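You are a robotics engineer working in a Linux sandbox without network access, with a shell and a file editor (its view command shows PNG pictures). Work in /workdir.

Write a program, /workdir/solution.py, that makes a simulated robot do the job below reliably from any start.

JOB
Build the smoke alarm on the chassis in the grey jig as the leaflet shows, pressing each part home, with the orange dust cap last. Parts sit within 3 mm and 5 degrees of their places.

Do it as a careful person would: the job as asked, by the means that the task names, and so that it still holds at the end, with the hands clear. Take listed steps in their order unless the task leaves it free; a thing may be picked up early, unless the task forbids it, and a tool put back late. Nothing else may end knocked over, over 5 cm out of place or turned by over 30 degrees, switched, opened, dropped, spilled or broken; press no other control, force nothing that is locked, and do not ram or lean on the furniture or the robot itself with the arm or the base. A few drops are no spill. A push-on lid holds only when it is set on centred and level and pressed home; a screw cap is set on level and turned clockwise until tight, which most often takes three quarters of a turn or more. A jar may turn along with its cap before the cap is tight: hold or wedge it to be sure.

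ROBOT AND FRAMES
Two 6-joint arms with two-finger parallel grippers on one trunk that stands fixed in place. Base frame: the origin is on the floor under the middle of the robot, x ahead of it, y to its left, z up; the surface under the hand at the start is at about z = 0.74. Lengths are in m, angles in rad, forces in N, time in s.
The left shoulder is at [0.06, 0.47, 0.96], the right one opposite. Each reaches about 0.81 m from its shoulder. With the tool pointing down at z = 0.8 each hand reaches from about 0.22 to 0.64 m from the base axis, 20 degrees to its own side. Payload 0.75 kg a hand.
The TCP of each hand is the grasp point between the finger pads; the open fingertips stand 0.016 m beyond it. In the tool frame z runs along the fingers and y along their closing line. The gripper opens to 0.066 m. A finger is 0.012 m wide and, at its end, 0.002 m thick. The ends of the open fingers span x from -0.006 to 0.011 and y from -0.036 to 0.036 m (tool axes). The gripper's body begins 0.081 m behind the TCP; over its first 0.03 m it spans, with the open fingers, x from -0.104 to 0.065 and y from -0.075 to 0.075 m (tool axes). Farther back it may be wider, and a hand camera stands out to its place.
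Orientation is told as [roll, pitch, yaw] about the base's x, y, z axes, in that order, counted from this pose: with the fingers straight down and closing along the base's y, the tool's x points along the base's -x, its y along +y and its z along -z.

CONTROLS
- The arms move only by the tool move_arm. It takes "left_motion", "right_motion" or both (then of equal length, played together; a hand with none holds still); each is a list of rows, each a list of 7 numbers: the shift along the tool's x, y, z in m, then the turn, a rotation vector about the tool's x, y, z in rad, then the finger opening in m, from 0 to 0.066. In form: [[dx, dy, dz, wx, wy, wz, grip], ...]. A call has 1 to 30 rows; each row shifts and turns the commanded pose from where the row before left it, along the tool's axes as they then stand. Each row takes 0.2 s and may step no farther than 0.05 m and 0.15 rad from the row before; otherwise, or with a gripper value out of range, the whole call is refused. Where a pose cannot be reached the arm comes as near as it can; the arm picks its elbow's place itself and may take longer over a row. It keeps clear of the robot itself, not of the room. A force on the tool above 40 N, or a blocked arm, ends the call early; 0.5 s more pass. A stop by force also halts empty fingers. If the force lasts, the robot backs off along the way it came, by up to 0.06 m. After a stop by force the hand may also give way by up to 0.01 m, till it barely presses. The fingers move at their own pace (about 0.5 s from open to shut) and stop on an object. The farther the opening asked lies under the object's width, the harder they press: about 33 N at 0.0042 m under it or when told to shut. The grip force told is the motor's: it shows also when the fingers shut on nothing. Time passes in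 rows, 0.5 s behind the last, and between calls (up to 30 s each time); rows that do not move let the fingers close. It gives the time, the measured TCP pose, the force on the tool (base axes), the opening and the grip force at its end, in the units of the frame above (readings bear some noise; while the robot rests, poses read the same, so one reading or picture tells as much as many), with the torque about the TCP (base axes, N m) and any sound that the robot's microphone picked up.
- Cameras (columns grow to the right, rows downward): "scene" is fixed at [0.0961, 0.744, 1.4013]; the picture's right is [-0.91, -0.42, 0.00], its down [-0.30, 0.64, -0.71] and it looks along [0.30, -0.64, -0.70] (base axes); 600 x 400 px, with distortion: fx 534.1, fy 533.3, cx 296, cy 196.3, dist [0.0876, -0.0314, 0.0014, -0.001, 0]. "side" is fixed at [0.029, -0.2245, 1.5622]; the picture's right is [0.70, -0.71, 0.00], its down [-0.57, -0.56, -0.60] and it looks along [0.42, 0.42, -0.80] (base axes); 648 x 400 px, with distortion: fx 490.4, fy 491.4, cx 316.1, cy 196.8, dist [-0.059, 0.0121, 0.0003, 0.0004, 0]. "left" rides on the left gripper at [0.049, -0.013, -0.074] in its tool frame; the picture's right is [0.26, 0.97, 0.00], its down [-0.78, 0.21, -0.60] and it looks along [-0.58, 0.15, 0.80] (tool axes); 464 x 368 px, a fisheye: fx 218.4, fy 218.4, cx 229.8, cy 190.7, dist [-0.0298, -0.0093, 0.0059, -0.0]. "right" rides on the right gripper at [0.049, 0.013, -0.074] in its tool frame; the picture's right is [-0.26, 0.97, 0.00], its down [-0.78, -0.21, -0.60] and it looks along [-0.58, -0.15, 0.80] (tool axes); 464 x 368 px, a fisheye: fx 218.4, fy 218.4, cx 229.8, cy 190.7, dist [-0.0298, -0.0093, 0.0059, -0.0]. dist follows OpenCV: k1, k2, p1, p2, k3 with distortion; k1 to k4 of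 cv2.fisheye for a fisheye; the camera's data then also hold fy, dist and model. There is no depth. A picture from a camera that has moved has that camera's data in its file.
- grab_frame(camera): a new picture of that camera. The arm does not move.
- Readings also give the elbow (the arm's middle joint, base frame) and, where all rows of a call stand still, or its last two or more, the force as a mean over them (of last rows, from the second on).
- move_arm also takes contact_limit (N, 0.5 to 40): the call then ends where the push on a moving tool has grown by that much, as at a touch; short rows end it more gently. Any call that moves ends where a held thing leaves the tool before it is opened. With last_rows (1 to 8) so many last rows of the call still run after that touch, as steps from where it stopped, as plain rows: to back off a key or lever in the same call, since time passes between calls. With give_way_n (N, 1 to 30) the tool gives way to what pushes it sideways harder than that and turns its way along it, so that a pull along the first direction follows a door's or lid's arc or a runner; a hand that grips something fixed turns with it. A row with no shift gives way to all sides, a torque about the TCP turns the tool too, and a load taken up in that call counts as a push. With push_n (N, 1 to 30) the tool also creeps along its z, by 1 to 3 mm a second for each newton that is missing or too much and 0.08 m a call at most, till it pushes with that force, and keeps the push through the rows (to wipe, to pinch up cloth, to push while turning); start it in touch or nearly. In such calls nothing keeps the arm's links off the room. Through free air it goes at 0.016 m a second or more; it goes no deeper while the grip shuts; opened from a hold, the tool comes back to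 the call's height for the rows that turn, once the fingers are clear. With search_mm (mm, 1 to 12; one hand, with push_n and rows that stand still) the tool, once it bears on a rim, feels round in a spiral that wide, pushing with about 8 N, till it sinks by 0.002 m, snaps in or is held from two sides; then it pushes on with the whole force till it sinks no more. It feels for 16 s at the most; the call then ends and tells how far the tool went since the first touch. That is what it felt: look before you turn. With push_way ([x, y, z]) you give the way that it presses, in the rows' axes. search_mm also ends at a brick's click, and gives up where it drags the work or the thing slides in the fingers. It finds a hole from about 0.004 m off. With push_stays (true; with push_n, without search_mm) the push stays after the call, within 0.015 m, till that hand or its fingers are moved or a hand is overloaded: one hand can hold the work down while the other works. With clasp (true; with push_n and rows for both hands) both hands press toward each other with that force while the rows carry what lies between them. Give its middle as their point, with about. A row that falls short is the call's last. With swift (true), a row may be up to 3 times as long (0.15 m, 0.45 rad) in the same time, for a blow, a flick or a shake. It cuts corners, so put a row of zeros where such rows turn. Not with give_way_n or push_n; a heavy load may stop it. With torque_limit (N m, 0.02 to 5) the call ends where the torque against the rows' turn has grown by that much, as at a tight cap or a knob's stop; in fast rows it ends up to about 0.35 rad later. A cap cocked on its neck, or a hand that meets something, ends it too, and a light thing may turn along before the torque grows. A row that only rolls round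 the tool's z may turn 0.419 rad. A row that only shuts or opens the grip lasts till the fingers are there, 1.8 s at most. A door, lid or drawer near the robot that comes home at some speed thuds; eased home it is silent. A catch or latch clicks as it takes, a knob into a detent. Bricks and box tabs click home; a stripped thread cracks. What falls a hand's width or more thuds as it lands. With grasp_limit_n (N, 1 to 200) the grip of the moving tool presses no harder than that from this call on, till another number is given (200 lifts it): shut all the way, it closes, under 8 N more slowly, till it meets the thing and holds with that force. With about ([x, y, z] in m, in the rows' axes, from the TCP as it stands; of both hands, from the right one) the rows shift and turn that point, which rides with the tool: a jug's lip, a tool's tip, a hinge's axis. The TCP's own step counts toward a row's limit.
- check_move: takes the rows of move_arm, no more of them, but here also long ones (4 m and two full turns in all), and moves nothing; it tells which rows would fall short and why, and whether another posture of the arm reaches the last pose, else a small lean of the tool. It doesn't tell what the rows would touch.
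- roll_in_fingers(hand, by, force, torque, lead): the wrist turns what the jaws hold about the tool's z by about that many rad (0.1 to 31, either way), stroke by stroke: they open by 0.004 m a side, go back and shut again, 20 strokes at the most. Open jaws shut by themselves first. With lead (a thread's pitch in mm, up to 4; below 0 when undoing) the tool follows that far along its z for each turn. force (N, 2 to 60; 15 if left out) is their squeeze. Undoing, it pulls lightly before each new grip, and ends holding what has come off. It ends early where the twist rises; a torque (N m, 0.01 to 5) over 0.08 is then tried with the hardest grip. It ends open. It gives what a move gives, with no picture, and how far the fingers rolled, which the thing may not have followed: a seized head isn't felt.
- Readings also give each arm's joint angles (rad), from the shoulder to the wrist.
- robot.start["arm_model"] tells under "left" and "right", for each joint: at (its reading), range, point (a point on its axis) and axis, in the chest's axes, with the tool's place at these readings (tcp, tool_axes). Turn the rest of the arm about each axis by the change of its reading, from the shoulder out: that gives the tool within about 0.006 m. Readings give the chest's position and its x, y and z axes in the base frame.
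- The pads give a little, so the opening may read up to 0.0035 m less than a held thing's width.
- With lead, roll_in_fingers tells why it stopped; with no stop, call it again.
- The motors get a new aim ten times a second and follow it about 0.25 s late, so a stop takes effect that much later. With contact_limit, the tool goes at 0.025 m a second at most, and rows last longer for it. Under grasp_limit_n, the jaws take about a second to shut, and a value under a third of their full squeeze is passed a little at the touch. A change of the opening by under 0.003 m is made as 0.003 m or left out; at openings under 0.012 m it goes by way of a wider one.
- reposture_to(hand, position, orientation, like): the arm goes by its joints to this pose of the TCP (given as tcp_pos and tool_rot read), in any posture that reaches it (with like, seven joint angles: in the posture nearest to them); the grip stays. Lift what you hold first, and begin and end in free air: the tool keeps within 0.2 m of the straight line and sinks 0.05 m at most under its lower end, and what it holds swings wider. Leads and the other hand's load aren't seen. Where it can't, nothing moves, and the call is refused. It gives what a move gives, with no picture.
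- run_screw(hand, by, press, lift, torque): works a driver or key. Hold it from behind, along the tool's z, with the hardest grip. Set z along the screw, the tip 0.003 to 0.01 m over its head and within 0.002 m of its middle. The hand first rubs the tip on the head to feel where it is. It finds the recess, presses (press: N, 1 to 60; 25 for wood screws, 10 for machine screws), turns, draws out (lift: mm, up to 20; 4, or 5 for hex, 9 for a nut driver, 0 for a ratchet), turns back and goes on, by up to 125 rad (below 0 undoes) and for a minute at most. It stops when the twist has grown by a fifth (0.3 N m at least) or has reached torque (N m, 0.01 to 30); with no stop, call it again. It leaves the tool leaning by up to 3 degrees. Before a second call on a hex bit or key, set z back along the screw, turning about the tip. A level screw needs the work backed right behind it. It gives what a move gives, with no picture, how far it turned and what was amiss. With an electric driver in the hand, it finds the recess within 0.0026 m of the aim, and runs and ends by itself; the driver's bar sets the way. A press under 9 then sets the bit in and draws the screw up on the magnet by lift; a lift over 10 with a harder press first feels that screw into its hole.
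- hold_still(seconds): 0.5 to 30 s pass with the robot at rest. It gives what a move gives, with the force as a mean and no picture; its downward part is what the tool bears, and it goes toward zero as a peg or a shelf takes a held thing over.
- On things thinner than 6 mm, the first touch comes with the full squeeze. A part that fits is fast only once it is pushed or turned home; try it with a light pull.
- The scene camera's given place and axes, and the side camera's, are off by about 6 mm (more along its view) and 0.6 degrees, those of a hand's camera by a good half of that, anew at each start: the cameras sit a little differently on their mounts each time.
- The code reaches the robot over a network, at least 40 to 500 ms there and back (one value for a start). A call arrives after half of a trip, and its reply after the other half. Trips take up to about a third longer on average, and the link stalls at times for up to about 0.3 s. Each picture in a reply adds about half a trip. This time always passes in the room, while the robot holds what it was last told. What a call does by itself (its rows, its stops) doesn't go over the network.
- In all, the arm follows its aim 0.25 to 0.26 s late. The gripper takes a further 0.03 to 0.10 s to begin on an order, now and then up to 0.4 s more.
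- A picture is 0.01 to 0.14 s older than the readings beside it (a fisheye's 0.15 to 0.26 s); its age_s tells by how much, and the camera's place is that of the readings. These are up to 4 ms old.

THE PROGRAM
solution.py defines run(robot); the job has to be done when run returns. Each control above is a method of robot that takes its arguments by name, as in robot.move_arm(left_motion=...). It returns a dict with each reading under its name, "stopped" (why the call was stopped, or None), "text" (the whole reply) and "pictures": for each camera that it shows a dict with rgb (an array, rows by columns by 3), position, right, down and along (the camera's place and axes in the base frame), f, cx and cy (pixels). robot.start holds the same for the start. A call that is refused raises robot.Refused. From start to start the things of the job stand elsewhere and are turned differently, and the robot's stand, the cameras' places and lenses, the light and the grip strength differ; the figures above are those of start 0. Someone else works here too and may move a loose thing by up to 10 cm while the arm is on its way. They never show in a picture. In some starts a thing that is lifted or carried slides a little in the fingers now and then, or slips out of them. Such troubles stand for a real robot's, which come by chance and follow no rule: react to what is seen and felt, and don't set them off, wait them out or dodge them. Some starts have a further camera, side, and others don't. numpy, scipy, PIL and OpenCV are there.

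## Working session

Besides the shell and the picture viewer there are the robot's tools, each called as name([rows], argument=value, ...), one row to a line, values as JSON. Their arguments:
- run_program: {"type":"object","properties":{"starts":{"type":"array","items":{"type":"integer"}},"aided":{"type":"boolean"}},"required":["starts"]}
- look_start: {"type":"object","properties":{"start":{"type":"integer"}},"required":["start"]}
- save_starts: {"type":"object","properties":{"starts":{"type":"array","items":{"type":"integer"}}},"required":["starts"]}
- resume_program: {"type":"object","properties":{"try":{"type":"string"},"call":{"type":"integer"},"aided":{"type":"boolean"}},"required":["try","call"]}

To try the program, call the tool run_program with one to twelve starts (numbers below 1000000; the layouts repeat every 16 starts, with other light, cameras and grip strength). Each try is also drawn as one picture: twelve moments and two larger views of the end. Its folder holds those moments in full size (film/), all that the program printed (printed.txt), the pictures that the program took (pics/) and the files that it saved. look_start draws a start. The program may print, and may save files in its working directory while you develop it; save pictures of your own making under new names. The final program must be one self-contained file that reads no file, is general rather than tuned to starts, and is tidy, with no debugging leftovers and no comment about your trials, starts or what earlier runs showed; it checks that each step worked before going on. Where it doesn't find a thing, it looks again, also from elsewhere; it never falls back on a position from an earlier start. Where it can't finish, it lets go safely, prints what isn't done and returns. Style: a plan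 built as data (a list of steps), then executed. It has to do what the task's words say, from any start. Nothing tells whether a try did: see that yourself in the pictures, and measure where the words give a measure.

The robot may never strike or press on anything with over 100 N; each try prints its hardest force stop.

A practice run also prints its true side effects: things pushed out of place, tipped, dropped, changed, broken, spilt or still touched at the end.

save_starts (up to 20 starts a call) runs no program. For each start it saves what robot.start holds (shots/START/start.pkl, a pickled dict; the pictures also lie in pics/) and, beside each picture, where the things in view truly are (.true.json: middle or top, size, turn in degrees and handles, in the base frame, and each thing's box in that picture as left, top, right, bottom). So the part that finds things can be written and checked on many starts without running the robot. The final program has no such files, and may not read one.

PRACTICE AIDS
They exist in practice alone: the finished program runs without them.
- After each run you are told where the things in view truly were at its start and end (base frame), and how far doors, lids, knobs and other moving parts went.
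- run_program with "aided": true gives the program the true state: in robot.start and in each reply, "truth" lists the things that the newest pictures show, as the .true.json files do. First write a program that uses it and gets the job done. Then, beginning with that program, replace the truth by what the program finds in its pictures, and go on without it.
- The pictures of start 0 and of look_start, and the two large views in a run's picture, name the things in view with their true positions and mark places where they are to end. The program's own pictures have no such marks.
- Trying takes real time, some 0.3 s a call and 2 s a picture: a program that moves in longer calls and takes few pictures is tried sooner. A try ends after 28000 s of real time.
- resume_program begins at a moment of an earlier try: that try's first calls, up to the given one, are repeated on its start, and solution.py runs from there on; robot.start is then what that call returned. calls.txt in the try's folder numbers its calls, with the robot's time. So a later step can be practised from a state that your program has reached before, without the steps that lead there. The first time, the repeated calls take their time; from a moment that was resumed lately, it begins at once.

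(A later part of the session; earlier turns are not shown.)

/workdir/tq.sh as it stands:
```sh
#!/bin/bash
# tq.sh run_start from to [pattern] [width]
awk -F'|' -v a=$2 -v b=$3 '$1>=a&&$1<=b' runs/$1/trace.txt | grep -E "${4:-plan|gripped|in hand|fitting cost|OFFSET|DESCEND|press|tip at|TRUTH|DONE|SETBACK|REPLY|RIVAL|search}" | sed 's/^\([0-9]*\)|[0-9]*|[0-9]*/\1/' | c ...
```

run_program(starts=[80,81,83,84,86,87,88,90,91,92,94,95], aided=true)

```text
start 80: the program ran to its end; ended at 1802 s after 1501 calls; force stops 0; side effects: none; picture: runs/035_start80/film.png
truly, at the start (base frame, m): insect screen middle [0.487, -0.067, 0.755], turned -20.0 degrees; test plunger middle [0.561, 0.25, 0.756], turned -94.0 degrees; red light pipe middle [0.418, -0.073, 0.761], turned 90.0 degrees; small circuit board middle [0.339, 0.327, 0.761], turned -125.0 degrees; blue light emitter middle [0.64, 0.128, 0.744], turned -4.0 degrees; yellow light sensor middle [0.617, 0.016, 0.744], turned -122.0 degrees; lithium cell middle [0.413, 0.134, 0.748], turned 162.0 degrees; brass horn middle [0.352, 0.065, 0.747], turned 142.0 degrees; smoke chamber middle [0.319, 0.134, 0.753], turned -5.0 degrees; alarm cover middle [0.559, 0.332, 0.764], turned -91.0 degrees; orange dust cap middle [0.451, 0.286, 0.75], turned -119.0 degrees; pink board rest middle [0.316, 0.306, 0.747], turned -94.0 degrees; pink parts holder middle [0.448, -0.042, 0.747], turned -90.0 degrees; alarm chassis middle [0.52, 0.14, 0.758], turned -90.0 degrees
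truly, at the end (base frame, m): insect screen middle [0.521, 0.139, 0.774], turned -64.0 degrees; test plunger middle [0.487, 0.159, 0.773], turned -105.0 degrees; red light pipe middle [0.487, 0.12, 0.772], turned -59.0 degrees; small circuit board middle [0.52, 0.14, 0.767], turned -90.0 degrees; blue light emitter middle [0.527, 0.139, 0.77], turned -90.0 degrees; yellow light sensor middle [0.514, 0.14, 0.77], turned -90.0 degrees; lithium cell middle [0.521, 0.17, 0.771], turned -91.0 degrees; brass horn middle [0.52, 0.109, 0.769], turned 165.0 degrees; smoke chamber middle [0.52, 0.14, 0.775], turned -8.0 degrees; alarm cover middle [0.52, 0.14, 0.782], turned -90.0 degrees; orange dust cap middle [0.52, 0.14, 0.798], turned -128.0 degrees; pink board rest middle [0.315, 0.306, 0.747], turned -93.0 degrees; main circuit board middle [0.465, -0.415, 0.769], turned -90.0 degrees; dark board rest middle [0.465, -0.415, 0.747], turned -90.0 degrees; red tape gun middle [0.474, 0.512, 0.769], turned 5.0 degrees; standby battery middle [0.575, -0.37, 0.771], turned -88.0 degrees
truly, parts that move: brown shipping carton right bottom flap turns from 90 (shut) to 0 (open) degrees: -0 at the start, -0 to -0 on the way, -0 at the end; brown shipping carton back bottom flap turns from 90 (shut) to 0 (open) degrees: 0 at the start, 0 to 0 on the way, 0 at the end
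boar 47/203; sens 39/208; emit 41/237; cell 20/79; horn 27/84; cham 29/96; scre 26/110; pipe 86/376; plun 25/95; cove 28/125; cap 17/73;

start 81: the program ran to its end; ended at 2242 s after 1497 calls; force stops 1, the hardest at 40 N; side effects: none; picture: runs/035_start81/film.png
truly, at the start (base frame, m): insect screen middle [0.451, -0.083, 0.755], turned -74.0 degrees; test plunger middle [0.358, 0.116, 0.756], turned 150.0 degrees; red light pipe middle [0.363, -0.105, 0.761], turned 93.0 degrees; small circuit board middle [0.349, -0.043, 0.762], turned -154.0 degrees; blue light emitter middle [0.274, -0.004, 0.746], turned -14.0 degrees; yellow light sensor middle [0.414, -0.142, 0.744], turned -172.0 degrees; lithium cell middle [0.572, -0.053, 0.748], turned 172.0 degrees; brass horn middle [0.353, 0.148, 0.747], turned -163.0 degrees; smoke chamber middle [0.473, -0.013, 0.759], turned -103.0 degrees; alarm cover middle [0.501, 0.235, 0.764], turned -119.0 degrees; orange dust cap middle [0.349, 0.227, 0.75], turned 94.0 degrees; pink parts holder middle [0.392, -0.072, 0.747], turned -87.0 degrees; pink board rest middle [0.275, 0.22, 0.747], turned -90.0 degrees; alarm chassis middle [0.47, 0.09, 0.758], turned -90.0 degrees; standby battery middle [0.525, -0.42, 0.771], turned -88.0 degrees; main circuit board middle [0.415, -0.465, 0.769], turned -90.0 degrees
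truly, at the end (base frame, m): insect screen middle [0.471, 0.09, 0.774], turned -142.0 degrees; test plunger middle [0.437, 0.109, 0.773], turned 149.0 degrees; red light pipe middle [0.436, 0.07, 0.772], turned 107.0 degrees; small circuit board middle [0.47, 0.09, 0.767], turned -91.0 degrees; blue light emitter middle [0.477, 0.09, 0.77], turned -90.0 degrees; yellow light sensor middle [0.463, 0.09, 0.77], turned 89.0 degrees; lithium cell middle [0.471, 0.12, 0.771], turned 90.0 degrees; brass horn middle [0.47, 0.059, 0.769], turned -8.0 degrees; smoke chamber middle [0.47, 0.09, 0.775], turned -122.0 degrees; alarm cover middle [0.47, 0.09, 0.782], turned -91.0 degrees; orange dust cap middle [0.47, 0.09, 0.798], turned 93.0 degrees; main circuit board middle [0.415, -0.465, 0.769], turned -90.0 degrees; red tape gun middle [0.424, 0.462, 0.769], turned 5.0 degrees; dark board rest middle [0.415, -0.465, 0.747], turned -90.0 degrees; standby battery middle [0.525, -0.42, 0.771], turned -88.0 degrees; pink board rest middle [0.275, 0.22, 0.747], turned -90.0 degrees
truly, parts that move: brown shipping carton right bottom flap turns from 90 (shut) to 0 (open) degrees: -0 at the start, -0 to -0 on the way, -0 at the end; brown shipping carton back bottom flap turns from 90 (shut) to 0 (open) degrees: 0 at the start, 0 to 0 on the way, 0 at the end
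boar 29/232; sens 43/281; emit 40/280; cell 43/362; horn 38/212; cham 26/110; scre 21/132; pipe 29/127; plun 29/129; cove 30/168; cap 20/101;

start 83: the program ran to its end; ended at 306 s after 134 calls; force stops 0; side effects: none; picture: runs/035_start83/film.png
truly, at the start (base frame, m): insect screen middle [0.377, -0.003, 0.755], turned 108.0 degrees; test plunger middle [0.616, -0.084, 0.756], turned 58.0 degrees; red light pipe middle [0.41, -0.046, 0.761], turned 90.0 degrees; small circuit board middle [0.596, 0.382, 0.747], turned -22.0 degrees; blue light emitter middle [0.3, -0.07, 0.744], turned -42.0 degrees; yellow light sensor middle [0.5, 0.001, 0.75], turned 12.0 degrees; lithium cell middle [0.374, -0.092, 0.751], turned 136.0 degrees; brass horn middle [0.635, 0.151, 0.747], turned -180.0 degrees; smoke chamber middle [0.445, -0.041, 0.759], turned 83.0 degrees; alarm cover middle [0.464, 0.299, 0.764], turned 81.0 degrees; orange dust cap middle [0.326, 0.162, 0.75], turned -92.0 degrees; pink board rest middle [0.325, 0.27, 0.747], turned -90.0 degrees; pink parts holder middle [0.44, -0.015, 0.747], turned -90.0 degrees; alarm chassis middle [0.52, 0.14, 0.758], turned -90.0 degrees; main circuit board middle [0.465, -0.415, 0.769], turned -90.0 degrees; dark board rest middle [0.465, -0.415, 0.747], turned -90.0 degrees
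truly, at the end (base frame, m): insect screen middle [0.377, -0.003, 0.755], turned 108.0 degrees; test plunger middle [0.616, -0.084, 0.756], turned 58.0 degrees; red light pipe middle [0.41, -0.046, 0.761], turned 90.0 degrees; small circuit board middle [0.574, 0.388, 0.747], turned -25.0 degrees; blue light emitter middle [0.3, -0.07, 0.744], turned -42.0 degrees; lithium cell middle [0.374, -0.092, 0.751], turned 136.0 degrees; brass horn middle [0.635, 0.151, 0.747], turned -180.0 degrees; smoke chamber middle [0.445, -0.041, 0.759], turned 83.0 degrees; alarm cover middle [0.464, 0.299, 0.764], turned 81.0 degrees; orange dust cap middle [0.326, 0.162, 0.75], turned -92.0 degrees; main circuit board middle [0.465, -0.415, 0.769], turned -90.0 degrees; pink board rest middle [0.325, 0.27, 0.747], turned -90.0 degrees; dark board rest middle [0.465, -0.415, 0.747], turned -90.0 degrees; red tape gun middle [0.474, 0.512, 0.769], turned 5.0 degrees; standby battery middle [0.575, -0.37, 0.771], turned -88.0 degrees; power supply middle [0.605, -0.49, 0.763], turned -93.0 degrees
truly, parts that move: brown shipping carton right bottom flap turns from 90 (shut) to 0 (open) degrees: -0 at the start, -0 to -0 on the way, -0 at the end
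Stopped, because the circuit board cannot go in as it is held. Not fitted: circuit board, yellow sensor, blue emitter, cell, horn, smoke chamber, insect screen, light pipe, test plunger, cover, dust cap

start 84: the program ran to its end; ended at 2398 s after 1581 calls; force stops 0; side effects: none; picture: runs/035_start84/film.png
truly, at the start (base frame, m): insect screen middle [0.611, -0.17, 0.749], turned -157.0 degrees; test plunger middle [0.395, 0.201, 0.756], turned -142.0 degrees; red light pipe middle [0.41, -0.246, 0.761], turned 90.0 degrees; small circuit board middle [0.343, 0.007, 0.755], turned -76.0 degrees; blue light emitter middle [0.309, -0.1, 0.744], turned 30.0 degrees; yellow light sensor middle [0.409, -0.127, 0.744], turned 142.0 degrees; lithium cell middle [0.543, -0.232, 0.754], turned -13.0 degrees; brass horn middle [0.553, 0.059, 0.747], turned 96.0 degrees; smoke chamber middle [0.604, 0.15, 0.753], turned 23.0 degrees; alarm cover middle [0.505, 0.164, 0.764], turned -89.0 degrees; orange dust cap middle [0.442, 0.051, 0.75], turned 82.0 degrees; pink board rest middle [0.329, 0.068, 0.747], turned -86.0 degrees; alarm chassis middle [0.52, -0.06, 0.758], turned -90.0 degrees; pink parts holder middle [0.44, -0.215, 0.747], turned -90.0 degrees; red tape gun middle [0.473, 0.312, 0.769], turned 5.0 degrees
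truly, at the end (base frame, m): insect screen middle [0.521, -0.06, 0.774], turned -130.0 degrees; test plunger middle [0.486, -0.04, 0.773], turned 85.0 degrees; red light pipe middle [0.486, -0.079, 0.772], turned 93.0 degrees; small circuit board middle [0.52, -0.059, 0.767], turned -90.0 degrees; blue light emitter middle [0.526, -0.06, 0.77], turned 89.0 degrees; yellow light sensor middle [0.513, -0.06, 0.77], turned 89.0 degrees; lithium cell middle [0.519, -0.029, 0.771], turned -91.0 degrees; brass horn middle [0.52, -0.09, 0.769], turned 70.0 degrees; smoke chamber middle [0.52, -0.06, 0.775], turned -11.0 degrees; alarm cover middle [0.52, -0.06, 0.782], turned -90.0 degrees; orange dust cap middle [0.519, -0.06, 0.799], turned 66.0 degrees; brown shipping carton right bottom flap middle [0.337, 0.54, 0.745], turned to -0.0 degrees (shut 90.0, open 0.0); red tape gun middle [0.473, 0.312, 0.769], turned 5.0 degrees; brown shipping carton back bottom flap middle [0.333, 0.575, 0.752], turned to 0.0 degrees (shut 90.0, open 0.0); brown shipping carton right wall middle [0.44, 0.54, 0.745], turned to 2.0 degrees (shut 90.0, open 0.0); brown shipping carton back wall middle [0.44, 0.575, 0.752], turned to 178.0 degrees (shut 90.0, open 0.0)
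truly, parts that move: brown shipping carton right bottom flap turns from 90 (shut) to 0 (open) degrees: -0 at the start, -0 to -0 on the way, -0 at the end; brown shipping carton back bottom flap turns from 90 (shut) to 0 (open) degrees: 0 at the start, 0 to 0 on the way, 0 at the end; brown shipping carton right wall turns from 90 (shut) to 0 (open) degrees: 2 at the start, 2 to 2 on the way, 2 at the end; brown shipping carton back wall turns from 90 (shut) to 0 (open) degrees: 178 at the start, 178 to 178 on the way, 178 at the end; brown shipping carton right top flap turns from 90 (shut) to 0 (open) degrees: -0 at the start, -0 to -0 on the way, -0 at the end; brown shipping carton back top flap turns from 90 (shut) to 0 (open) degrees: 0 at the start, 0 to 0 on the way, 0 at the end
boar 28/188; sens 35/249; emit 56/390; emit 19/100; cell 33/205; horn 36/199; cham 34/195; scre 21/109; pipe 28/129; plun 22/122; cove 31/182; cap 37/205;

start 86: the program ran to its end; ended at 1878 s after 1393 calls; force stops 0; side effects: none; picture: runs/035_start86/film.png
truly, at the start (base frame, m): insect screen middle [0.546, -0.111, 0.749], turned 131.0 degrees; test plunger middle [0.494, -0.108, 0.762], turned 148.0 degrees; red light pipe middle [0.36, -0.096, 0.761], turned 90.0 degrees; small circuit board middle [0.324, 0.024, 0.751], turned -12.0 degrees; blue light emitter middle [0.55, -0.008, 0.744], turned 28.0 degrees; yellow light sensor middle [0.457, -0.04, 0.75], turned 164.0 degrees; lithium cell middle [0.471, 0.001, 0.755], turned 0.0 degrees; brass horn middle [0.359, 0.107, 0.747], turned -12.0 degrees; smoke chamber middle [0.435, -0.155, 0.753], turned -5.0 degrees; alarm cover middle [0.423, 0.304, 0.764], turned -82.0 degrees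; orange dust cap middle [0.373, 0.182, 0.75], turned -171.0 degrees; pink parts holder middle [0.39, -0.065, 0.747], turned -90.0 degrees; pink board rest middle [0.275, 0.22, 0.747], turned -90.0 degrees; alarm chassis middle [0.47, 0.09, 0.758], turned -90.0 degrees; alarm leaflet middle [0.698, 0.125, 0.873], turned -90.0 degrees; main circuit board middle [0.415, -0.465, 0.769], turned -90.0 degrees
truly, at the end (base frame, m): insect screen middle [0.47, 0.089, 0.774], turned 110.0 degrees; test plunger middle [0.437, 0.109, 0.773], turned -117.0 degrees; red light pipe middle [0.437, 0.07, 0.772], turned 103.0 degrees; small circuit board middle [0.47, 0.09, 0.767], turned -91.0 degrees; blue light emitter middle [0.477, 0.089, 0.77], turned 89.0 degrees; yellow light sensor middle [0.464, 0.09, 0.77], turned 89.0 degrees; lithium cell middle [0.471, 0.12, 0.771], turned -91.0 degrees; brass horn middle [0.47, 0.059, 0.769], turned -13.0 degrees; smoke chamber middle [0.47, 0.09, 0.775], turned 14.0 degrees; alarm cover middle [0.47, 0.09, 0.782], turned -91.0 degrees; orange dust cap middle [0.47, 0.09, 0.798], turned -164.0 degrees; main circuit board middle [0.415, -0.465, 0.769], turned -90.0 degrees; red tape gun middle [0.424, 0.462, 0.769], turned 5.0 degrees; dark board rest middle [0.415, -0.465, 0.747], turned -90.0 degrees; standby battery middle [0.525, -0.42, 0.771], turned -88.0 degrees; pink board rest middle [0.275, 0.22, 0.747], turned -90.0 degrees
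truly, parts that move: brown shipping carton right bottom flap turns from 90 (shut) to 0 (open) degrees: -0 at the start, -0 to -0 on the way, -0 at the end
boar 31/173; sens 44/237; emit 38/226; cell 34/159; horn 26/94; cham 37/195; scre 35/218; pipe 29/118; plun 25/122; cove 26/138; cap 20/89;

start 87: the program ran to its end; ended at 1704 s after 1248 calls; force stops 0; side effects: none; picture: runs/035_start87/film.png
truly, at the start (base frame, m): insect screen middle [0.343, 0.081, 0.749], turned 36.0 degrees; test plunger middle [0.473, -0.089, 0.756], turned 177.0 degrees; red light pipe middle [0.303, -0.106, 0.761], turned 90.0 degrees; small circuit board middle [0.292, 0.177, 0.758], turned 157.0 degrees; blue light emitter middle [0.281, 0.054, 0.744], turned 106.0 degrees; yellow light sensor middle [0.51, -0.018, 0.744], turned 96.0 degrees; lithium cell middle [0.289, -0.074, 0.754], turned -77.0 degrees; brass horn middle [0.567, 0.133, 0.747], turned 129.0 degrees; smoke chamber middle [0.36, -0.115, 0.759], turned -123.0 degrees; alarm cover middle [0.52, 0.26, 0.764], turned -66.0 degrees; orange dust cap middle [0.384, 0.332, 0.75], turned -53.0 degrees; pink parts holder middle [0.332, -0.075, 0.747], turned -90.0 degrees; alarm chassis middle [0.47, 0.09, 0.758], turned -90.0 degrees; pink board rest middle [0.261, 0.206, 0.747], turned -53.0 degrees; red tape gun middle [0.424, 0.462, 0.769], turned 5.0 degrees; alarm leaflet middle [0.723, 0.095, 0.873], turned -83.0 degrees
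truly, at the end (base frame, m): insect screen middle [0.47, 0.09, 0.774], turned 22.0 degrees; test plunger middle [0.436, 0.11, 0.773], turned -62.0 degrees; red light pipe middle [0.436, 0.07, 0.772], turned 111.0 degrees; small circuit board middle [0.47, 0.091, 0.767], turned -91.0 degrees; blue light emitter middle [0.477, 0.09, 0.77], turned 89.0 degrees; lithium cell middle [0.47, 0.121, 0.771], turned -92.0 degrees; brass horn middle [0.469, 0.059, 0.769], turned 76.0 degrees; smoke chamber middle [0.47, 0.09, 0.775], turned -145.0 degrees; alarm cover middle [0.47, 0.09, 0.782], turned -90.0 degrees; orange dust cap middle [0.47, 0.09, 0.798], turned -76.0 degrees; main circuit board middle [0.415, -0.465, 0.769], turned -90.0 degrees; red tape gun middle [0.424, 0.462, 0.769], turned 5.0 degrees; dark board rest middle [0.415, -0.465, 0.747], turned -90.0 degrees; standby battery middle [0.525, -0.42, 0.771], turned -88.0 degrees; pink board rest middle [0.261, 0.206, 0.747], turned -53.0 degrees; power supply middle [0.555, -0.54, 0.763], turned -93.0 degrees
truly, parts that move: brown shipping carton right bottom flap turns from 90 (shut) to 0 (open) degrees: -0 at the start, -0 to -0 on the way, -0 at the end
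boar 23/158; sens 47/272; emit 44/247; cell 23/98; horn 23/92; cham 30/132; scre 21/104; pipe 26/112; plun 24/124; cove 30/161; cap 19/93;

start 88: the program ran to its end; ended at 1999 s after 1553 calls; force stops 0; side effects: none; picture: runs/035_start88/film.png
truly, at the start (base frame, m): insect screen middle [0.632, -0.162, 0.749], turned 74.0 degrees; test plunger middle [0.397, -0.093, 0.756], turned -58.0 degrees; red light pipe middle [0.422, -0.229, 0.761], turned 84.0 degrees; small circuit board middle [0.307, -0.042, 0.747], turned -97.0 degrees; blue light emitter middle [0.387, -0.035, 0.744], turned 148.0 degrees; yellow light sensor middle [0.299, -0.206, 0.744], turned 99.0 degrees; lithium cell middle [0.38, -0.313, 0.748], turned 89.0 degrees; brass horn middle [0.326, -0.135, 0.748], turned 85.0 degrees; smoke chamber middle [0.414, 0.023, 0.753], turned 180.0 degrees; alarm cover middle [0.576, 0.119, 0.764], turned 178.0 degrees; orange dust cap middle [0.395, 0.096, 0.75], turned -74.0 degrees; pink board rest middle [0.325, 0.07, 0.747], turned -90.0 degrees; pink parts holder middle [0.455, -0.202, 0.747], turned -96.0 degrees; alarm chassis middle [0.52, -0.06, 0.758], turned -90.0 degrees; red tape gun middle [0.473, 0.312, 0.769], turned 5.0 degrees
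truly, at the end (base frame, m): insect screen middle [0.521, -0.059, 0.774], turned 98.0 degrees; test plunger middle [0.486, -0.04, 0.773], turned -58.0 degrees; red light pipe middle [0.486, -0.079, 0.772], turned 93.0 degrees; small circuit board middle [0.52, -0.059, 0.767], turned -90.0 degrees; blue light emitter middle [0.527, -0.059, 0.77], turned -90.0 degrees; yellow light sensor middle [0.513, -0.059, 0.77], turned -92.0 degrees; lithium cell middle [0.52, -0.029, 0.771], turned 91.0 degrees; brass horn middle [0.52, -0.09, 0.769], turned -178.0 degrees; smoke chamber middle [0.52, -0.059, 0.775], turned 179.0 degrees; alarm cover middle [0.52, -0.059, 0.782], turned -91.0 degrees; orange dust cap middle [0.52, -0.059, 0.798], turned -99.0 degrees; brown shipping carton right bottom flap middle [0.337, 0.54, 0.745], turned to -0.0 degrees (shut 90.0, open 0.0); red tape gun middle [0.473, 0.312, 0.769], turned 5.0 degrees; brown shipping carton back bottom flap middle [0.333, 0.575, 0.752], turned to 0.0 degrees (shut 90.0, open 0.0); brown shipping carton right wall middle [0.44, 0.54, 0.745], turned to 2.0 degrees (shut 90.0, open 0.0); brown shipping carton back wall middle [0.44, 0.575, 0.752], turned to 178.0 degrees (shut 90.0, open 0.0)
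truly, parts that move: brown shipping carton right bottom flap turns from 90 (shut) to 0 (open) degrees: -0 at the start, -0 to -0 on the way, -0 at the end; brown shipping carton back bottom flap turns from 90 (shut) to 0 (open) degrees: 0 at the start, 0 to 0 on the way, 0 at the end; brown shipping carton right wall turns from 90 (shut) to 0 (open) degrees: 2 at the start, 2 to 2 on the way, 2 at the end; brown shipping carton back wall turns from 90 (shut) to 0 (open) degrees: 178 at the start, 178 to 178 on the way, 178 at the end; brown shipping carton back top flap turns from 90 (shut) to 0 (open) degrees: 0 at the start, 0 to 0 on the way, 0 at the end; brown shipping carton right top flap turns from 90 (shut) to 0 (open) degrees: -0 at the start, -0 to -0 on the way, -0 at the end
boar 29/175; sens 40/204; emit 85/395; cell 23/94; horn 46/285; cham 25/84; scre 22/95; pipe 31/116; plun 26/107; cove 38/233; cap 22/103;

start 90: the program ran to its end; ended at 1816 s after 1337 calls; force stops 1, the hardest at 42 N; side effects: none; picture: runs/035_start90/film.png
truly, at the start (base frame, m): insect screen middle [0.408, 0.067, 0.749], turned -135.0 degrees; test plunger middle [0.375, -0.159, 0.762], turned 106.0 degrees; red light pipe middle [0.41, -0.146, 0.761], turned 90.0 degrees; small circuit board middle [0.326, 0.193, 0.758], turned 18.0 degrees; blue light emitter middle [0.269, -0.176, 0.744], turned 14.0 degrees; yellow light sensor middle [0.286, -0.089, 0.744], turned 133.0 degrees; lithium cell middle [0.546, -0.058, 0.754], turned 121.0 degrees; brass horn middle [0.618, 0.075, 0.747], turned 62.0 degrees; smoke chamber middle [0.312, 0.053, 0.753], turned 18.0 degrees; alarm cover middle [0.59, 0.214, 0.764], turned -89.0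 degrees; orange dust cap middle [0.436, 0.227, 0.75], turned -136.0 degrees; pink board rest middle [0.291, 0.184, 0.747], turned -102.0 degrees; alarm chassis middle [0.52, 0.04, 0.758], turned -90.0 degrees; pink parts holder middle [0.44, -0.115, 0.747], turned -90.0 degrees; red tape gun middle [0.474, 0.412, 0.769], turned 5.0 degrees
truly, at the end (base frame, m): insect screen middle [0.522, 0.039, 0.774], turned -166.0 degrees; test plunger middle [0.487, 0.059, 0.773], turned -59.0 degrees; red light pipe middle [0.487, 0.02, 0.772], turned 66.0 degrees; small circuit board middle [0.52, 0.04, 0.767], turned -90.0 degrees; blue light emitter middle [0.527, 0.04, 0.77], turned 90.0 degrees; yellow light sensor middle [0.514, 0.04, 0.77], turned 90.0 degrees; lithium cell middle [0.521, 0.07, 0.771], turned -90.0 degrees; brass horn middle [0.52, 0.009, 0.769], turned 31.0 degrees; smoke chamber middle [0.52, 0.04, 0.775], turned 42.0 degrees; alarm cover middle [0.52, 0.04, 0.782], turned -89.0 degrees; orange dust cap middle [0.52, 0.04, 0.798], turned -167.0 degrees; red tape gun middle [0.474, 0.412, 0.769], turned 5.0 degrees; main circuit board middle [0.465, -0.515, 0.769], turned -90.0 degrees; dark board rest middle [0.465, -0.515, 0.747], turned -90.0 degrees; pink board rest middle [0.291, 0.184, 0.747], turned -101.0 degrees; standby battery middle [0.575, -0.47, 0.771], turned -88.0 degrees
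truly, parts that move: brown shipping carton right bottom flap turns from 90 (shut) to 0 (open) degrees: -0 at the start, -0 to -0 on the way, -0 at the end; brown shipping carton right wall turns from 90 (shut) to 0 (open) degrees: 2 at the start, 2 to 2 on the way, 2 at the end; brown shipping carton back bottom flap turns from 90 (shut) to 0 (open) degrees: 0 at the start, 0 to 0 on the way, 0 at the end
boar 28/172; sens 42/242; emit 41/296; cell 26/163; horn 21/93; cham 29/107; scre 23/103; pipe 25/117; plun 30/133; cove 29/150; cap 30/125;

start 91: the program ran to its end; ended at 1688 s after 1308 calls; force stops 0; side effects: none; picture: runs/035_start91/film.png
truly, at the start (base frame, m): insect screen middle [0.496, -0.142, 0.753], turned 157.0 degrees; test plunger middle [0.32, 0.118, 0.756], turned 27.0 degrees; red light pipe middle [0.39, -0.099, 0.761], turned 89.0 degrees; small circuit board middle [0.361, 0.302, 0.747], turned 97.0 degrees; blue light emitter middle [0.337, 0.198, 0.744], turned 124.0 degrees; yellow light sensor middle [0.236, 0.113, 0.744], turned 38.0 degrees; lithium cell middle [0.373, 0.123, 0.748], turned -81.0 degrees; brass horn middle [0.564, 0.156, 0.747], turned -35.0 degrees; smoke chamber middle [0.581, 0.04, 0.753], turned 174.0 degrees; alarm cover middle [0.547, 0.242, 0.764], turned -86.0 degrees; orange dust cap middle [0.306, 0.056, 0.75], turned 18.0 degrees; pink board rest middle [0.275, 0.22, 0.747], turned -90.0 degrees; pink parts holder middle [0.421, -0.068, 0.747], turned -91.0 degrees; alarm chassis middle [0.47, 0.09, 0.758], turned -90.0 degrees; red tape gun middle [0.424, 0.462, 0.769], turned 5.0 degrees; alarm leaflet middle [0.72, 0.103, 0.873], turned -89.0 degrees
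truly, at the end (base frame, m): insect screen middle [0.47, 0.089, 0.774], turned -174.0 degrees; test plunger middle [0.436, 0.109, 0.773], turned 49.0 degrees; red light pipe middle [0.436, 0.07, 0.772], turned 112.0 degrees; small circuit board middle [0.47, 0.09, 0.767], turned -90.0 degrees; blue light emitter middle [0.477, 0.09, 0.77], turned 90.0 degrees; yellow light sensor middle [0.463, 0.09, 0.77], turned 90.0 degrees; lithium cell middle [0.47, 0.12, 0.771], turned -91.0 degrees; brass horn middle [0.47, 0.059, 0.769], turned -110.0 degrees; smoke chamber middle [0.47, 0.09, 0.775], turned 99.0 degrees; alarm cover middle [0.47, 0.09, 0.782], turned -91.0 degrees; orange dust cap middle [0.47, 0.09, 0.798], turned 31.0 degrees; main circuit board middle [0.415, -0.465, 0.769], turned -90.0 degrees; red tape gun middle [0.424, 0.462, 0.769], turned 5.0 degrees; dark board rest middle [0.415, -0.465, 0.747], turned -90.0 degrees; standby battery middle [0.525, -0.42, 0.771], turned -88.0 degrees; pink board rest middle [0.275, 0.22, 0.747], turned -90.0 degrees
truly, parts that move: brown shipping carton right bottom flap turns from 90 (shut) to 0 (open) degrees: -0 at the start, -0 to -0 on the way, -0 at the end
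boar 25/167; sens 35/168; emit 49/212; cell 23/94; horn 36/187; cham 28/115; scre 28/174; pipe 28/111; plun 27/110; cove 28/150; cap 23/100;

start 92: the program ran to its end; ended at 1997 s after 1273 calls; force stops 0; side effects: none; picture: runs/035_start92/film.png
truly, at the start (base frame, m): insect screen middle [0.562, -0.087, 0.753], turned 127.0 degrees; test plunger middle [0.416, 0.385, 0.756], turned 168.0 degrees; red light pipe middle [0.418, -0.049, 0.761], turned 90.0 degrees; small circuit board middle [0.313, 0.281, 0.761], turned -80.0 degrees; blue light emitter middle [0.294, -0.003, 0.744], turned -126.0 degrees; yellow light sensor middle [0.372, 0.093, 0.744], turned 174.0 degrees; lithium cell middle [0.297, 0.139, 0.748], turned 21.0 degrees; brass horn middle [0.517, 0.054, 0.75], turned -88.0 degrees; smoke chamber middle [0.489, 0.252, 0.753], turned -56.0 degrees; alarm cover middle [0.544, 0.36, 0.764], turned 10.0 degrees; orange dust cap middle [0.407, 0.23, 0.75], turned -111.0 degrees; pink parts holder middle [0.447, -0.018, 0.747], turned -90.0 degrees; pink board rest middle [0.313, 0.28, 0.747], turned -80.0 degrees; alarm chassis middle [0.52, 0.14, 0.758], turned -90.0 degrees; red tape gun middle [0.473, 0.512, 0.769], turned 5.0 degrees; alarm leaflet middle [0.784, 0.179, 0.873], turned -86.0 degrees
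truly, at the end (base frame, m): insect screen middle [0.521, 0.139, 0.774], turned 165.0 degrees; test plunger middle [0.487, 0.159, 0.773], turned -111.0 degrees; small circuit board middle [0.52, 0.14, 0.767], turned -90.0 degrees; lithium cell middle [0.52, 0.17, 0.771], turned -90.0 degrees; smoke chamber middle [0.52, 0.14, 0.775], turned -139.0 degrees; alarm cover middle [0.52, 0.14, 0.782], turned -90.0 degrees; orange dust cap middle [0.52, 0.14, 0.798], turned -179.0 degrees; main circuit board middle [0.465, -0.415, 0.769], turned -90.0 degrees; pink board rest middle [0.313, 0.28, 0.747], turned -80.0 degrees; dark board rest middle [0.465, -0.415, 0.747], turned -90.0 degrees; red tape gun middle [0.473, 0.512, 0.769], turned 5.0 degrees; standby battery middle [0.575, -0.37, 0.771], turned -88.0 degrees; power supply middle [0.605, -0.49, 0.763], turned -93.0 degrees; standby battery middle [0.65, -0.37, 0.771], turned -93.0 degrees; alarm chassis middle [0.52, 0.14, 0.758], turned -90.0 degrees; brown shipping carton back bottom flap middle [0.333, 0.775, 0.752], turned to 0.0 degrees (shut 90.0, open 0.0)
truly, parts that move: brown shipping carton right bottom flap turns from 90 (shut) to 0 (open) degrees: -0 at the start, -0 to -0 on the way, -0 at the end; brown shipping carton back bottom flap turns from 90 (shut) to 0 (open) degrees: 0 at the start, 0 to 0 on the way, 0 at the end
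boar 25/193; sens 35/208; emit 37/263; cell 20/108; horn 31/186; cham 29/135; scre 31/221; pipe 26/130; plun 28/136; cove 30/190; cap 15/98;

start 94: the program ran to its end; ended at 2294 s after 1421 calls; force stops 0; side effects: none; picture: runs/035_start94/film.png
truly, at the start (base frame, m): insect screen middle [0.391, 0.013, 0.749], turned 141.0 degrees; test plunger middle [0.414, -0.182, 0.762], turned -102.0 degrees; red light pipe middle [0.407, -0.155, 0.761], turned 95.0 degrees; small circuit board middle [0.281, 0.216, 0.76], turned 96.0 degrees; blue light emitter middle [0.383, 0.076, 0.744], turned -34.0 degrees; yellow light sensor middle [0.324, -0.015, 0.744], turned -64.0 degrees; lithium cell middle [0.38, -0.109, 0.754], turned -65.0 degrees; brass horn middle [0.532, -0.154, 0.753], turned -166.0 degrees; smoke chamber middle [0.604, -0.153, 0.753], turned -64.0 degrees; alarm cover middle [0.563, 0.219, 0.764], turned -10.0 degrees; orange dust cap middle [0.38, 0.208, 0.75], turned 42.0 degrees; pink board rest middle [0.289, 0.18, 0.747], turned -98.0 degrees; pink parts holder middle [0.434, -0.122, 0.747], turned -85.0 degrees; alarm chassis middle [0.52, 0.04, 0.758], turned -90.0 degrees; red tape gun middle [0.474, 0.412, 0.769], turned 5.0 degrees
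truly, at the end (base frame, m): insect screen middle [0.521, 0.039, 0.774], turned 132.0 degrees; test plunger middle [0.487, 0.059, 0.773], turned 69.0 degrees; red light pipe middle [0.487, 0.02, 0.772], turned 50.0 degrees; small circuit board middle [0.52, 0.04, 0.767], turned -90.0 degrees; blue light emitter middle [0.527, 0.039, 0.77], turned 90.0 degrees; yellow light sensor middle [0.514, 0.04, 0.77], turned 90.0 degrees; lithium cell middle [0.52, 0.07, 0.771], turned 89.0 degrees; brass horn middle [0.52, 0.009, 0.769], turned -173.0 degrees; smoke chamber middle [0.52, 0.04, 0.775], turned -43.0 degrees; alarm cover middle [0.52, 0.04, 0.782], turned -90.0 degrees; orange dust cap middle [0.52, 0.04, 0.798], turned 90.0 degrees; red tape gun middle [0.474, 0.412, 0.769], turned 5.0 degrees; main circuit board middle [0.465, -0.515, 0.769], turned -90.0 degrees; dark board rest middle [0.465, -0.515, 0.747], turned -90.0 degrees; standby battery middle [0.575, -0.47, 0.771], turned -88.0 degrees; pink board rest middle [0.289, 0.18, 0.747], turned -98.0 degrees
truly, parts that move: brown shipping carton right bottom flap turns from 90 (shut) to 0 (open) degrees: -0 at the start, -0 to -0 on the way, -0 at the end; brown shipping carton right wall turns from 90 (shut) to 0 (open) degrees: 2 at the start, 2 to 2 on the way, 2 at the end; brown shipping carton right top flap turns from 90 (shut) to 0 (open) degrees: -0 at the start, -0 to -0 on the way, -0 at the end
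boar 23/184; sens 40/312; emit 41/246; cell 33/206; horn 27/131; cham 34/205; scre 33/206; pipe 33/178; plun 34/183; cove 31/203; cap 20/110;

start 95: the program ran to its end; ended at 1520 s after 1188 calls; force stops 0; side effects: none; picture: runs/035_start95/film.png
truly, at the start (base frame, m): insect screen middle [0.326, 0.034, 0.749], turned -166.0 degrees; test plunger middle [0.357, 0.141, 0.756], turned 50.0 degrees; red light pipe middle [0.406, -0.105, 0.761], turned 89.0 degrees; small circuit board middle [0.374, 0.331, 0.747], turned 87.0 degrees; blue light emitter middle [0.53, -0.057, 0.75], turned -64.0 degrees; yellow light sensor middle [0.547, -0.086, 0.75], turned 93.0 degrees; lithium cell middle [0.566, 0.106, 0.748], turned -3.0 degrees; brass horn middle [0.258, 0.049, 0.747], turned 156.0 degrees; smoke chamber middle [0.558, 0.053, 0.753], turned -173.0 degrees; alarm cover middle [0.503, 0.245, 0.764], turned -52.0 degrees; orange dust cap middle [0.381, 0.216, 0.75], turned -95.0 degrees; pink parts holder middle [0.437, -0.075, 0.747], turned -91.0 degrees; pink board rest middle [0.275, 0.22, 0.747], turned -90.0 degrees; alarm chassis middle [0.47, 0.09, 0.758], turned -90.0 degrees
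truly, at the end (base frame, m): insect screen middle [0.47, 0.09, 0.774], turned -159.0 degrees; test plunger middle [0.436, 0.109, 0.773], turned 49.0 degrees; red light pipe middle [0.436, 0.07, 0.772], turned -22.0 degrees; small circuit board middle [0.47, 0.09, 0.767], turned -91.0 degrees; blue light emitter middle [0.477, 0.089, 0.77], turned -91.0 degrees; yellow light sensor middle [0.463, 0.09, 0.77], turned 89.0 degrees; lithium cell middle [0.471, 0.12, 0.771], turned -91.0 degrees; brass horn middle [0.469, 0.059, 0.769], turned 109.0 degrees; smoke chamber middle [0.47, 0.09, 0.775], turned 157.0 degrees; alarm cover middle [0.47, 0.09, 0.782], turned -91.0 degrees; orange dust cap middle [0.47, 0.09, 0.798], turned -112.0 degrees; main circuit board middle [0.415, -0.465, 0.769], turned -90.0 degrees; red tape gun middle [0.424, 0.462, 0.769], turned 5.0 degrees; dark board rest middle [0.415, -0.465, 0.747], turned -90.0 degrees; standby battery middle [0.525, -0.42, 0.771], turned -88.0 degrees; pink board rest middle [0.275, 0.22, 0.747], turned -90.0 degrees
truly, parts that move: brown shipping carton right bottom flap turns from 90 (shut) to 0 (open) degrees: -0 at the start, -0 to -0 on the way, -0 at the end; brown shipping carton right wall turns from 90 (shut) to 0 (open) degrees: 2 at the start, 2 to 2 on the way, 2 at the end
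boar 22/156; sens 37/208; emit 41/227; cell 22/86; horn 23/83; cham 28/113; scre 24/93; pipe 27/111; plun 25/101; cove 33/166; cap 18/78;
```

```bash
cd /workdir; ./tq.sh 035_start83 25 80 'plan|gripped|in hand|fitting cost|DESCEND|DONE|SETBACK|TRUTH|REPLY|put down|truth' 200 | head -40; ./tq.sh 031_start67 25 50 'plan|gripped|in hand|fitting cost|DESCEND|DONE|SETBACK|TRUTH|REPLY|put down' 200
```

```text
27 TRUTH circuit board [596 382 7] -22 0 est-truth [-1.8 0.8 0.4] z axis [0 -0 1]
27 plan circuit board left cost 19.14 15.38 via False
30 gripped 38.5 hand in part [-32.57 -0.04 1.98] [1.35 -0.5 3.59] lean 15.11
32 in hand [-0.76 -0.17 -6.35] [0.26 0 -0.97] 38.5
32   truth circuit board [598 381 36] -22 0 est-truth [-2.4 1.2 0.2] z axis [-0 0 1]
32 fitting cost 129.03 lean 14.81
32 SETBACK the circuit board cannot go in as it is held 
32 fitting cost 129.03 lean 14.81
32 SETBACK the circuit board cannot go in as it is held 
32 fitting cost 129.03 lean 14.81
32 SETBACK the circuit board cannot go in as it is held 
32 fitting cost 129.03 lean 14.81
32 SETBACK the circuit board cannot go in as it is held 
32 fitting cost 129.03 lean 14.81
32 SETBACK the circuit board cannot go in as it is held 
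32 fitting cost 129.03 lean 14.81
32 SETBACK the circuit board cannot go in as it is held 
32 fitting cost 129.03 lean 14.81
32 SETBACK the circuit board cannot go in as it is held 
32 fitting cost 129.03 lean 14.81
32 SETBACK the circuit board cannot go in as it is held 
32 fitting cost 129.03 lean 14.81
32 SETBACK the circuit board cannot go in as it is held 
32 fitting cost 129.03 lean 14.81
32 SETBACK the circuit board cannot go in as it is held 
32 fitting cost 129.03 lean 14.81
32 SETBACK the circuit board cannot go in as it is held 
32 fitting cost 129.03 lean 14.81
32 SETBACK the circuit board cannot go in as it is held 
32 fitting cost 129.03 lean 14.81
32 SETBACK the circuit board cannot go in as it is held 
32 fitting cost 129.03 lean 14.81
32 SETBACK the circuit board cannot go in as it is held 
32 fitting cost 129.03 lean 14.81
32 SETBACK the circuit board cannot go in as it is held 
32 fitting cost 129.03 lean 14.81
32 SETBACK the circuit board cannot go in as it is held 
32 fitting cost 129.03 lean 14.81
32 SETBACK the circuit board cannot go in as it is held 
32 fitting cost 129.03 lean 14.81
27 TRUTH circuit board [596 382 7] -22 0 est-truth [-1.3 1.2 0.4] z axis [0 -0 1]
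27 plan circuit board left cost 1.42 0.75 via False
30 gripped 38.2 hand in part [-30.92 -0.07 7.99] [0.42 -0.08 0.01] lean 15.1
32 in hand [-0.99 -0.05 -0.04] [-0.26 0 -0.97] 38.2
32 fitting cost 2.08 lean 15.12
34 DESCEND [0 0 0]
48 TRUTH circuit board [520 140 29] -90 0 est-truth [-0.4 0.7 0.2] z axis [-0.02 -0 1]
50 REPLY heard: snap
50 DONE circuit board True
50 TRUTH circuit board [520 141 27] -90 0 est-truth [0 -0.3 0.8] z axis [0 0 1]
```

View /workdir/runs/035_start83/film.png

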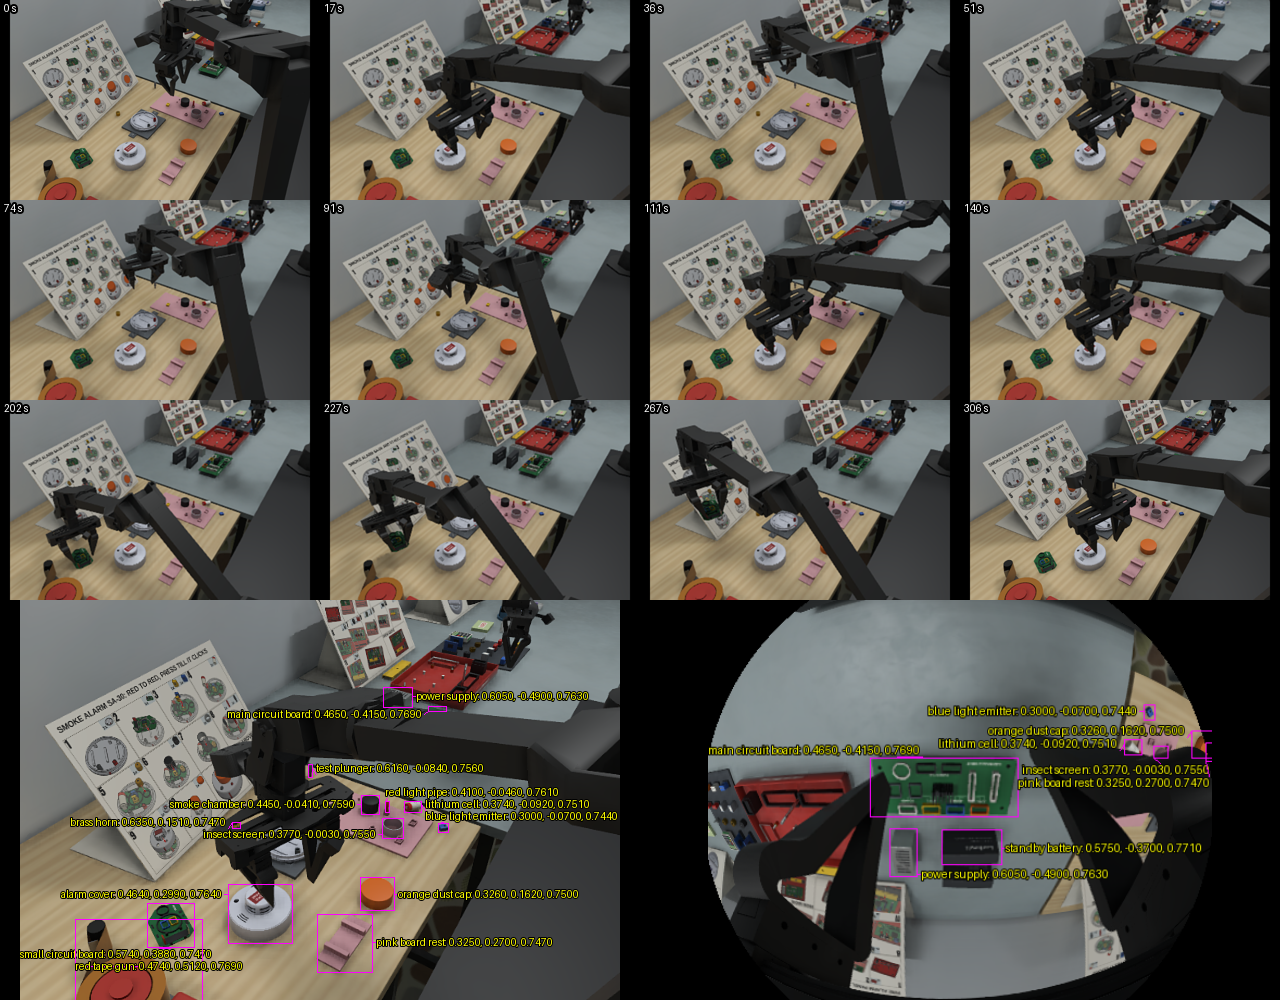

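```bash
cd /workdir && ./tq.sh 035_start83 28 32 'creep|mv|rebase|fit ' 170 | head -40; sed -n '1,30p' src/f_planner.py; cat t62.py
```

```text
28   fit 28 circuit board  px 3.46 e 0.83 c 0.98 d [0.3 0 1] [0.7 -0.1 0.2]
28     mv l 3 [568.8 395.2 23] err [0 0.1 -0] [0.3 0.1 -0.2] F [-1.5 0.5 1.6]
29   fit 29 circuit board  px 2.36 e 0.82 c 0.98 d [-0.6 0.3 0.7] [0.3 -0 0.1]
29     creep 0 [0.1 -0 12.1] 0.19 lag [0 0 0] [-1.5 0.5 1.6]
29     creep 1 [0.8 0.5 9.6] 0.18 lag [-0.7 -0.6 -0.5] [-0.5 -1.3 2.4]
29     creep 2 [0.2 1 5.8] 0.22 lag [-0.4 -1.3 1] [-2 0.1 2.3]
29     creep 3 [0.2 0.9 4.4] 0.25 lag [-0.5 -1.6 0.9] [2.2 -1 1.4]
29     creep 4 [-1.1 0.1 2.2] 0.15 lag [0.7 -1.4 1.9] [-1.4 0.9 1.5]
29     creep 5 [-1.1 0.3 2] 0.15 lag [1.2 -1.6 1] [-1.3 -0.5 1.5]
29     creep 6 [0.5 0.3 0.5] 0.1 lag [0.2 -1.8 1.4] [1.6 -0.5 1.5]
29     creep 7 [0.3 0.5 0.2] 0.1 lag [0.4 -2 0.9] [0 -0.3 2.2]
29     rebase [1.66 3.57 -5.94 -0.03 6.11 -1.73]
30   fit 30 circuit board  px 2.29 e 0.8 c 0.98 d [0.2 -0.2 0.7] [-0.1 0 -0.1]
30     creep 0 [0.3 0.7 4.8] 0.03 lag [0 0 0] [0 -0.3 2.2]
30     creep 1 [0.5 0.8 4.3] 0.04 lag [-0.3 -0.4 -0.8] [0.2 0.4 2]
30     creep 2 [0.9 1 3.7] 0.06 lag [-0.9 -1 -1.2] [0.4 -0.3 2.1]
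30     creep 3 [-3 0.6 -0.6] -0.17 lag [2.3 -1.2 2.3] [-9.4 2 1.9]
30     creep 4 [-1.3 0.2 -3.8] -0.09 lag [2.1 -1.1 5] [5.8 -1.7 0.5]
31   fit 31 circuit board held px 3.49 e 0.78 c 0.99 d [-0.2 -0.7 0.2] [-0 -0.2 -0.9]
31     mv l 4 [568.8 395.2 30.8] err [1.1 -0.3 -1.2] [-0 -0.3 0.1] F [-0.5 0.4 -3.3]
32   fit 32 circuit board held px 4.43 e 0.8 c 0.99 d [-0.2 -0.2 0.4] [-0.1 0.2 -0.2]
32     mv l 6 [572.3 395 72.6] err [2.7 -0.6 2.7] [-0.2 -0.9 -0.3] F [12.1 -2.4 -2.1]
32     mv l 2 [573.9 394.8 84.3] err [1.5 -0.3 1.5] [-0.1 -0.8 -0] F [10 -2.4 -2]
32     mv l 2 [574.5 394.9 95.4] err [0.5 0.1 0.9] [-0.1 -0.5 0] F [4.1 -0.7 -2.5]
32     mv l 2 [574 393.8 105.1] err [-0.6 -1 -0.8] [-0.4 0 -0.1] F [0 -1 -3.4]
32     mv l 2 [574.2 394.5 115.2] err [-0.1 0.9 -0.5] [0.3 -0.2 0.1] F [1.2 -0.6 -3.6]
32     mv l 2 [574 394.6 126.1] err [-0.7 0.1 -0.8] [0.1 0.2 -0.2] F [1.3 -0.3 -3.5]
32     mv l 2 [573.1 394.9 135.9] err [-1.1 0.2 -0.9] [-0 0 0] F [1 0.5 -3.2]
32     mv l 2 [573 395 145.7] err [-0.7 0 -0.8] [-0.1 0.2 -0.1] F [0.3 -0.9 -3.5]
32     mv l 2 [572.6 394.8 156] err [-0.4 0.2 -0.2] [-0 -0 -0.2] F [1.7 -0.3 -2.7]
32     mv l 2 [572.3 395 166.5] err [-0.5 0.2 0.1] [0.1 -0.1 -0.1] F [0 -0.6 -2.3]
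32     mv l 2 [571 395.1 174] err [-1.6 0.1 -3] [0 0.4 0] F [-9.1 2.6 -1.7]
32     mv l 2 [570 395.3 179.9] err [-1.3 0.1 -5.2] [-0 0.3 -0] F [-7.1 2.2 -1.8]
32     mv l 2 [569.1 395.2 189.1] err [-1 -0.1 -1] [0.1 0.1 0.1] F [-9.4 2.3 -2.4]
32     mv l 2 [568.2 395.4 196] err [-1 0.2 -3.3] [-0 0.1 -0.1] F [-9.4 1.8 -2.3]
32     mv l 2 [567.9 395.6 204.5] err [-0.4 0.2 -1.6] [-0 -0.1 -0.1] F [-10 2.5 -2.6]
32     mv l 2 [566.7 395.7 213.4] err [-1.4 0.1 -1.2] [0.1 0.1 -0.1] F [-9.9 1.7 -2.6]
32     mv l 4 [566.4 396.3 223.4] err [-0.4 0.6 -0] [-0 -0.2 -0.1] F [-11.2 2.5 -3.8]
32     mv l 2 [564.1 396.7 224.4] err [-0.5 0 -8.2] [0.1 0.7 -0.3] F [-10.4 2 -3.1]
32     mv l 2 [561.1 397.7 233.9] err [-0.7 0.6 -0.1] [0.1 0.2 0] F [1.7 -0.5 -3.3]
from e_hand import *  # dev

# ---------------------------------------------------------------- room for the hands, and grasps

AREA = np.array([[0.1, -0.7], [1.0, 0.7]])


def finger_cloud(opening):
    """Points on the outside of the fingers, in the hand's frame."""
    sections = [(0, -5, 5, 2), (-7, -7.5, 6.5, 4.2), (-15, -10.2, 8.2, 6.6), (-25, -13.7, 10.3, 9.8),
                (-38, -18.2, 13, 13.8), (-54, -24, 16.4, 18.8), (-70, -29.7, 24.7, 24)]
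    return np.array([(x, side * (opening / MM / 2 - 0.096 * z + out), z) for z, x0, x1, thick in sections
                     for x in (x0, (x0 + x1) / 2, x1) for out in (0, thick) for side in (-1, 1)]) * MM


def body_cloud(spacing):
    """Points on the gripper's body, its camera and the wrist, at most that many mm apart across the hand."""
    def span(low, high):
        return np.linspace(low, high, int((high - low) / spacing) + 2)

    faces = ([(-106, 62, 75, z) for z in (-97, -127)] + [(35, 60, 25, -82)]
             + [(-40, 40, 40, z) for z in (-170, -215, -250)])
    return np.array([(x, y, z) for x0, x1, half, z in faces for x in span(x0, x1) for y in span(-half, half)]) * MM


BODY_CLOUD, DENSE_BODY_CLOUD = body_cloud(51), body_cloud(14)


class Relief:
    """The height of what stands on the table, millimetre by millimetre."""
"unknown heights with the true boxes of the other things"
from sv import *
import tr
ims=[]
for path in sys.argv[1:]:
    job,views,ex,D=load(path); job.base.put(D['base'],spread(.0003,.1)); TT=tr.things(int(path.split('start')[1])%16); TT.update(D['truth'])
    ch=Chart(views); job.take_stock(ch); H=job.ground[::2,::2]-TABLE
    im=np.clip((np.exp(ch.image)-25)*1.2,0,255).astype(np.uint8)[:,:,::-1].copy()
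    im[H>0]=(im[H>0]*0.6+np.array([100,0,0])).astype(np.uint8)
    im=cv2.resize(im,None,fx=1,fy=1)
    off=D['base'][:3,3]-TT['alarm chassis']['centre']
    for n,t in TT.items():
        if n not in NAMES.values() and 'size' in t:
            c=np.array(t['centre'])+off; s=np.array(t['size'])/2
            P=np.array([c+rz(t['yaw']*DEG)@(s*(a,b,0)) for a,b in((1,1),(1,-1),(-1,-1),(-1,1))]); cv2.polylines(im,[((P[:,1::-1]-AREA[0,::-1])/PITCH).astype(np.int32)],True,(0,255,0),1)
            cv2.putText(im,'%.0f'%(t['size'][2]*1e3),tuple(((c[1::-1]-AREA[0,::-1])/PITCH).astype(int).tolist()),0,0.4,(0,255,255))
    ims.append(im[:350][::-1,::-1].copy())
cv2.imwrite('v/a.png',np.vstack([np.hstack(ims[k:k+2]) for k in range(0,len(ims),2)]))
```

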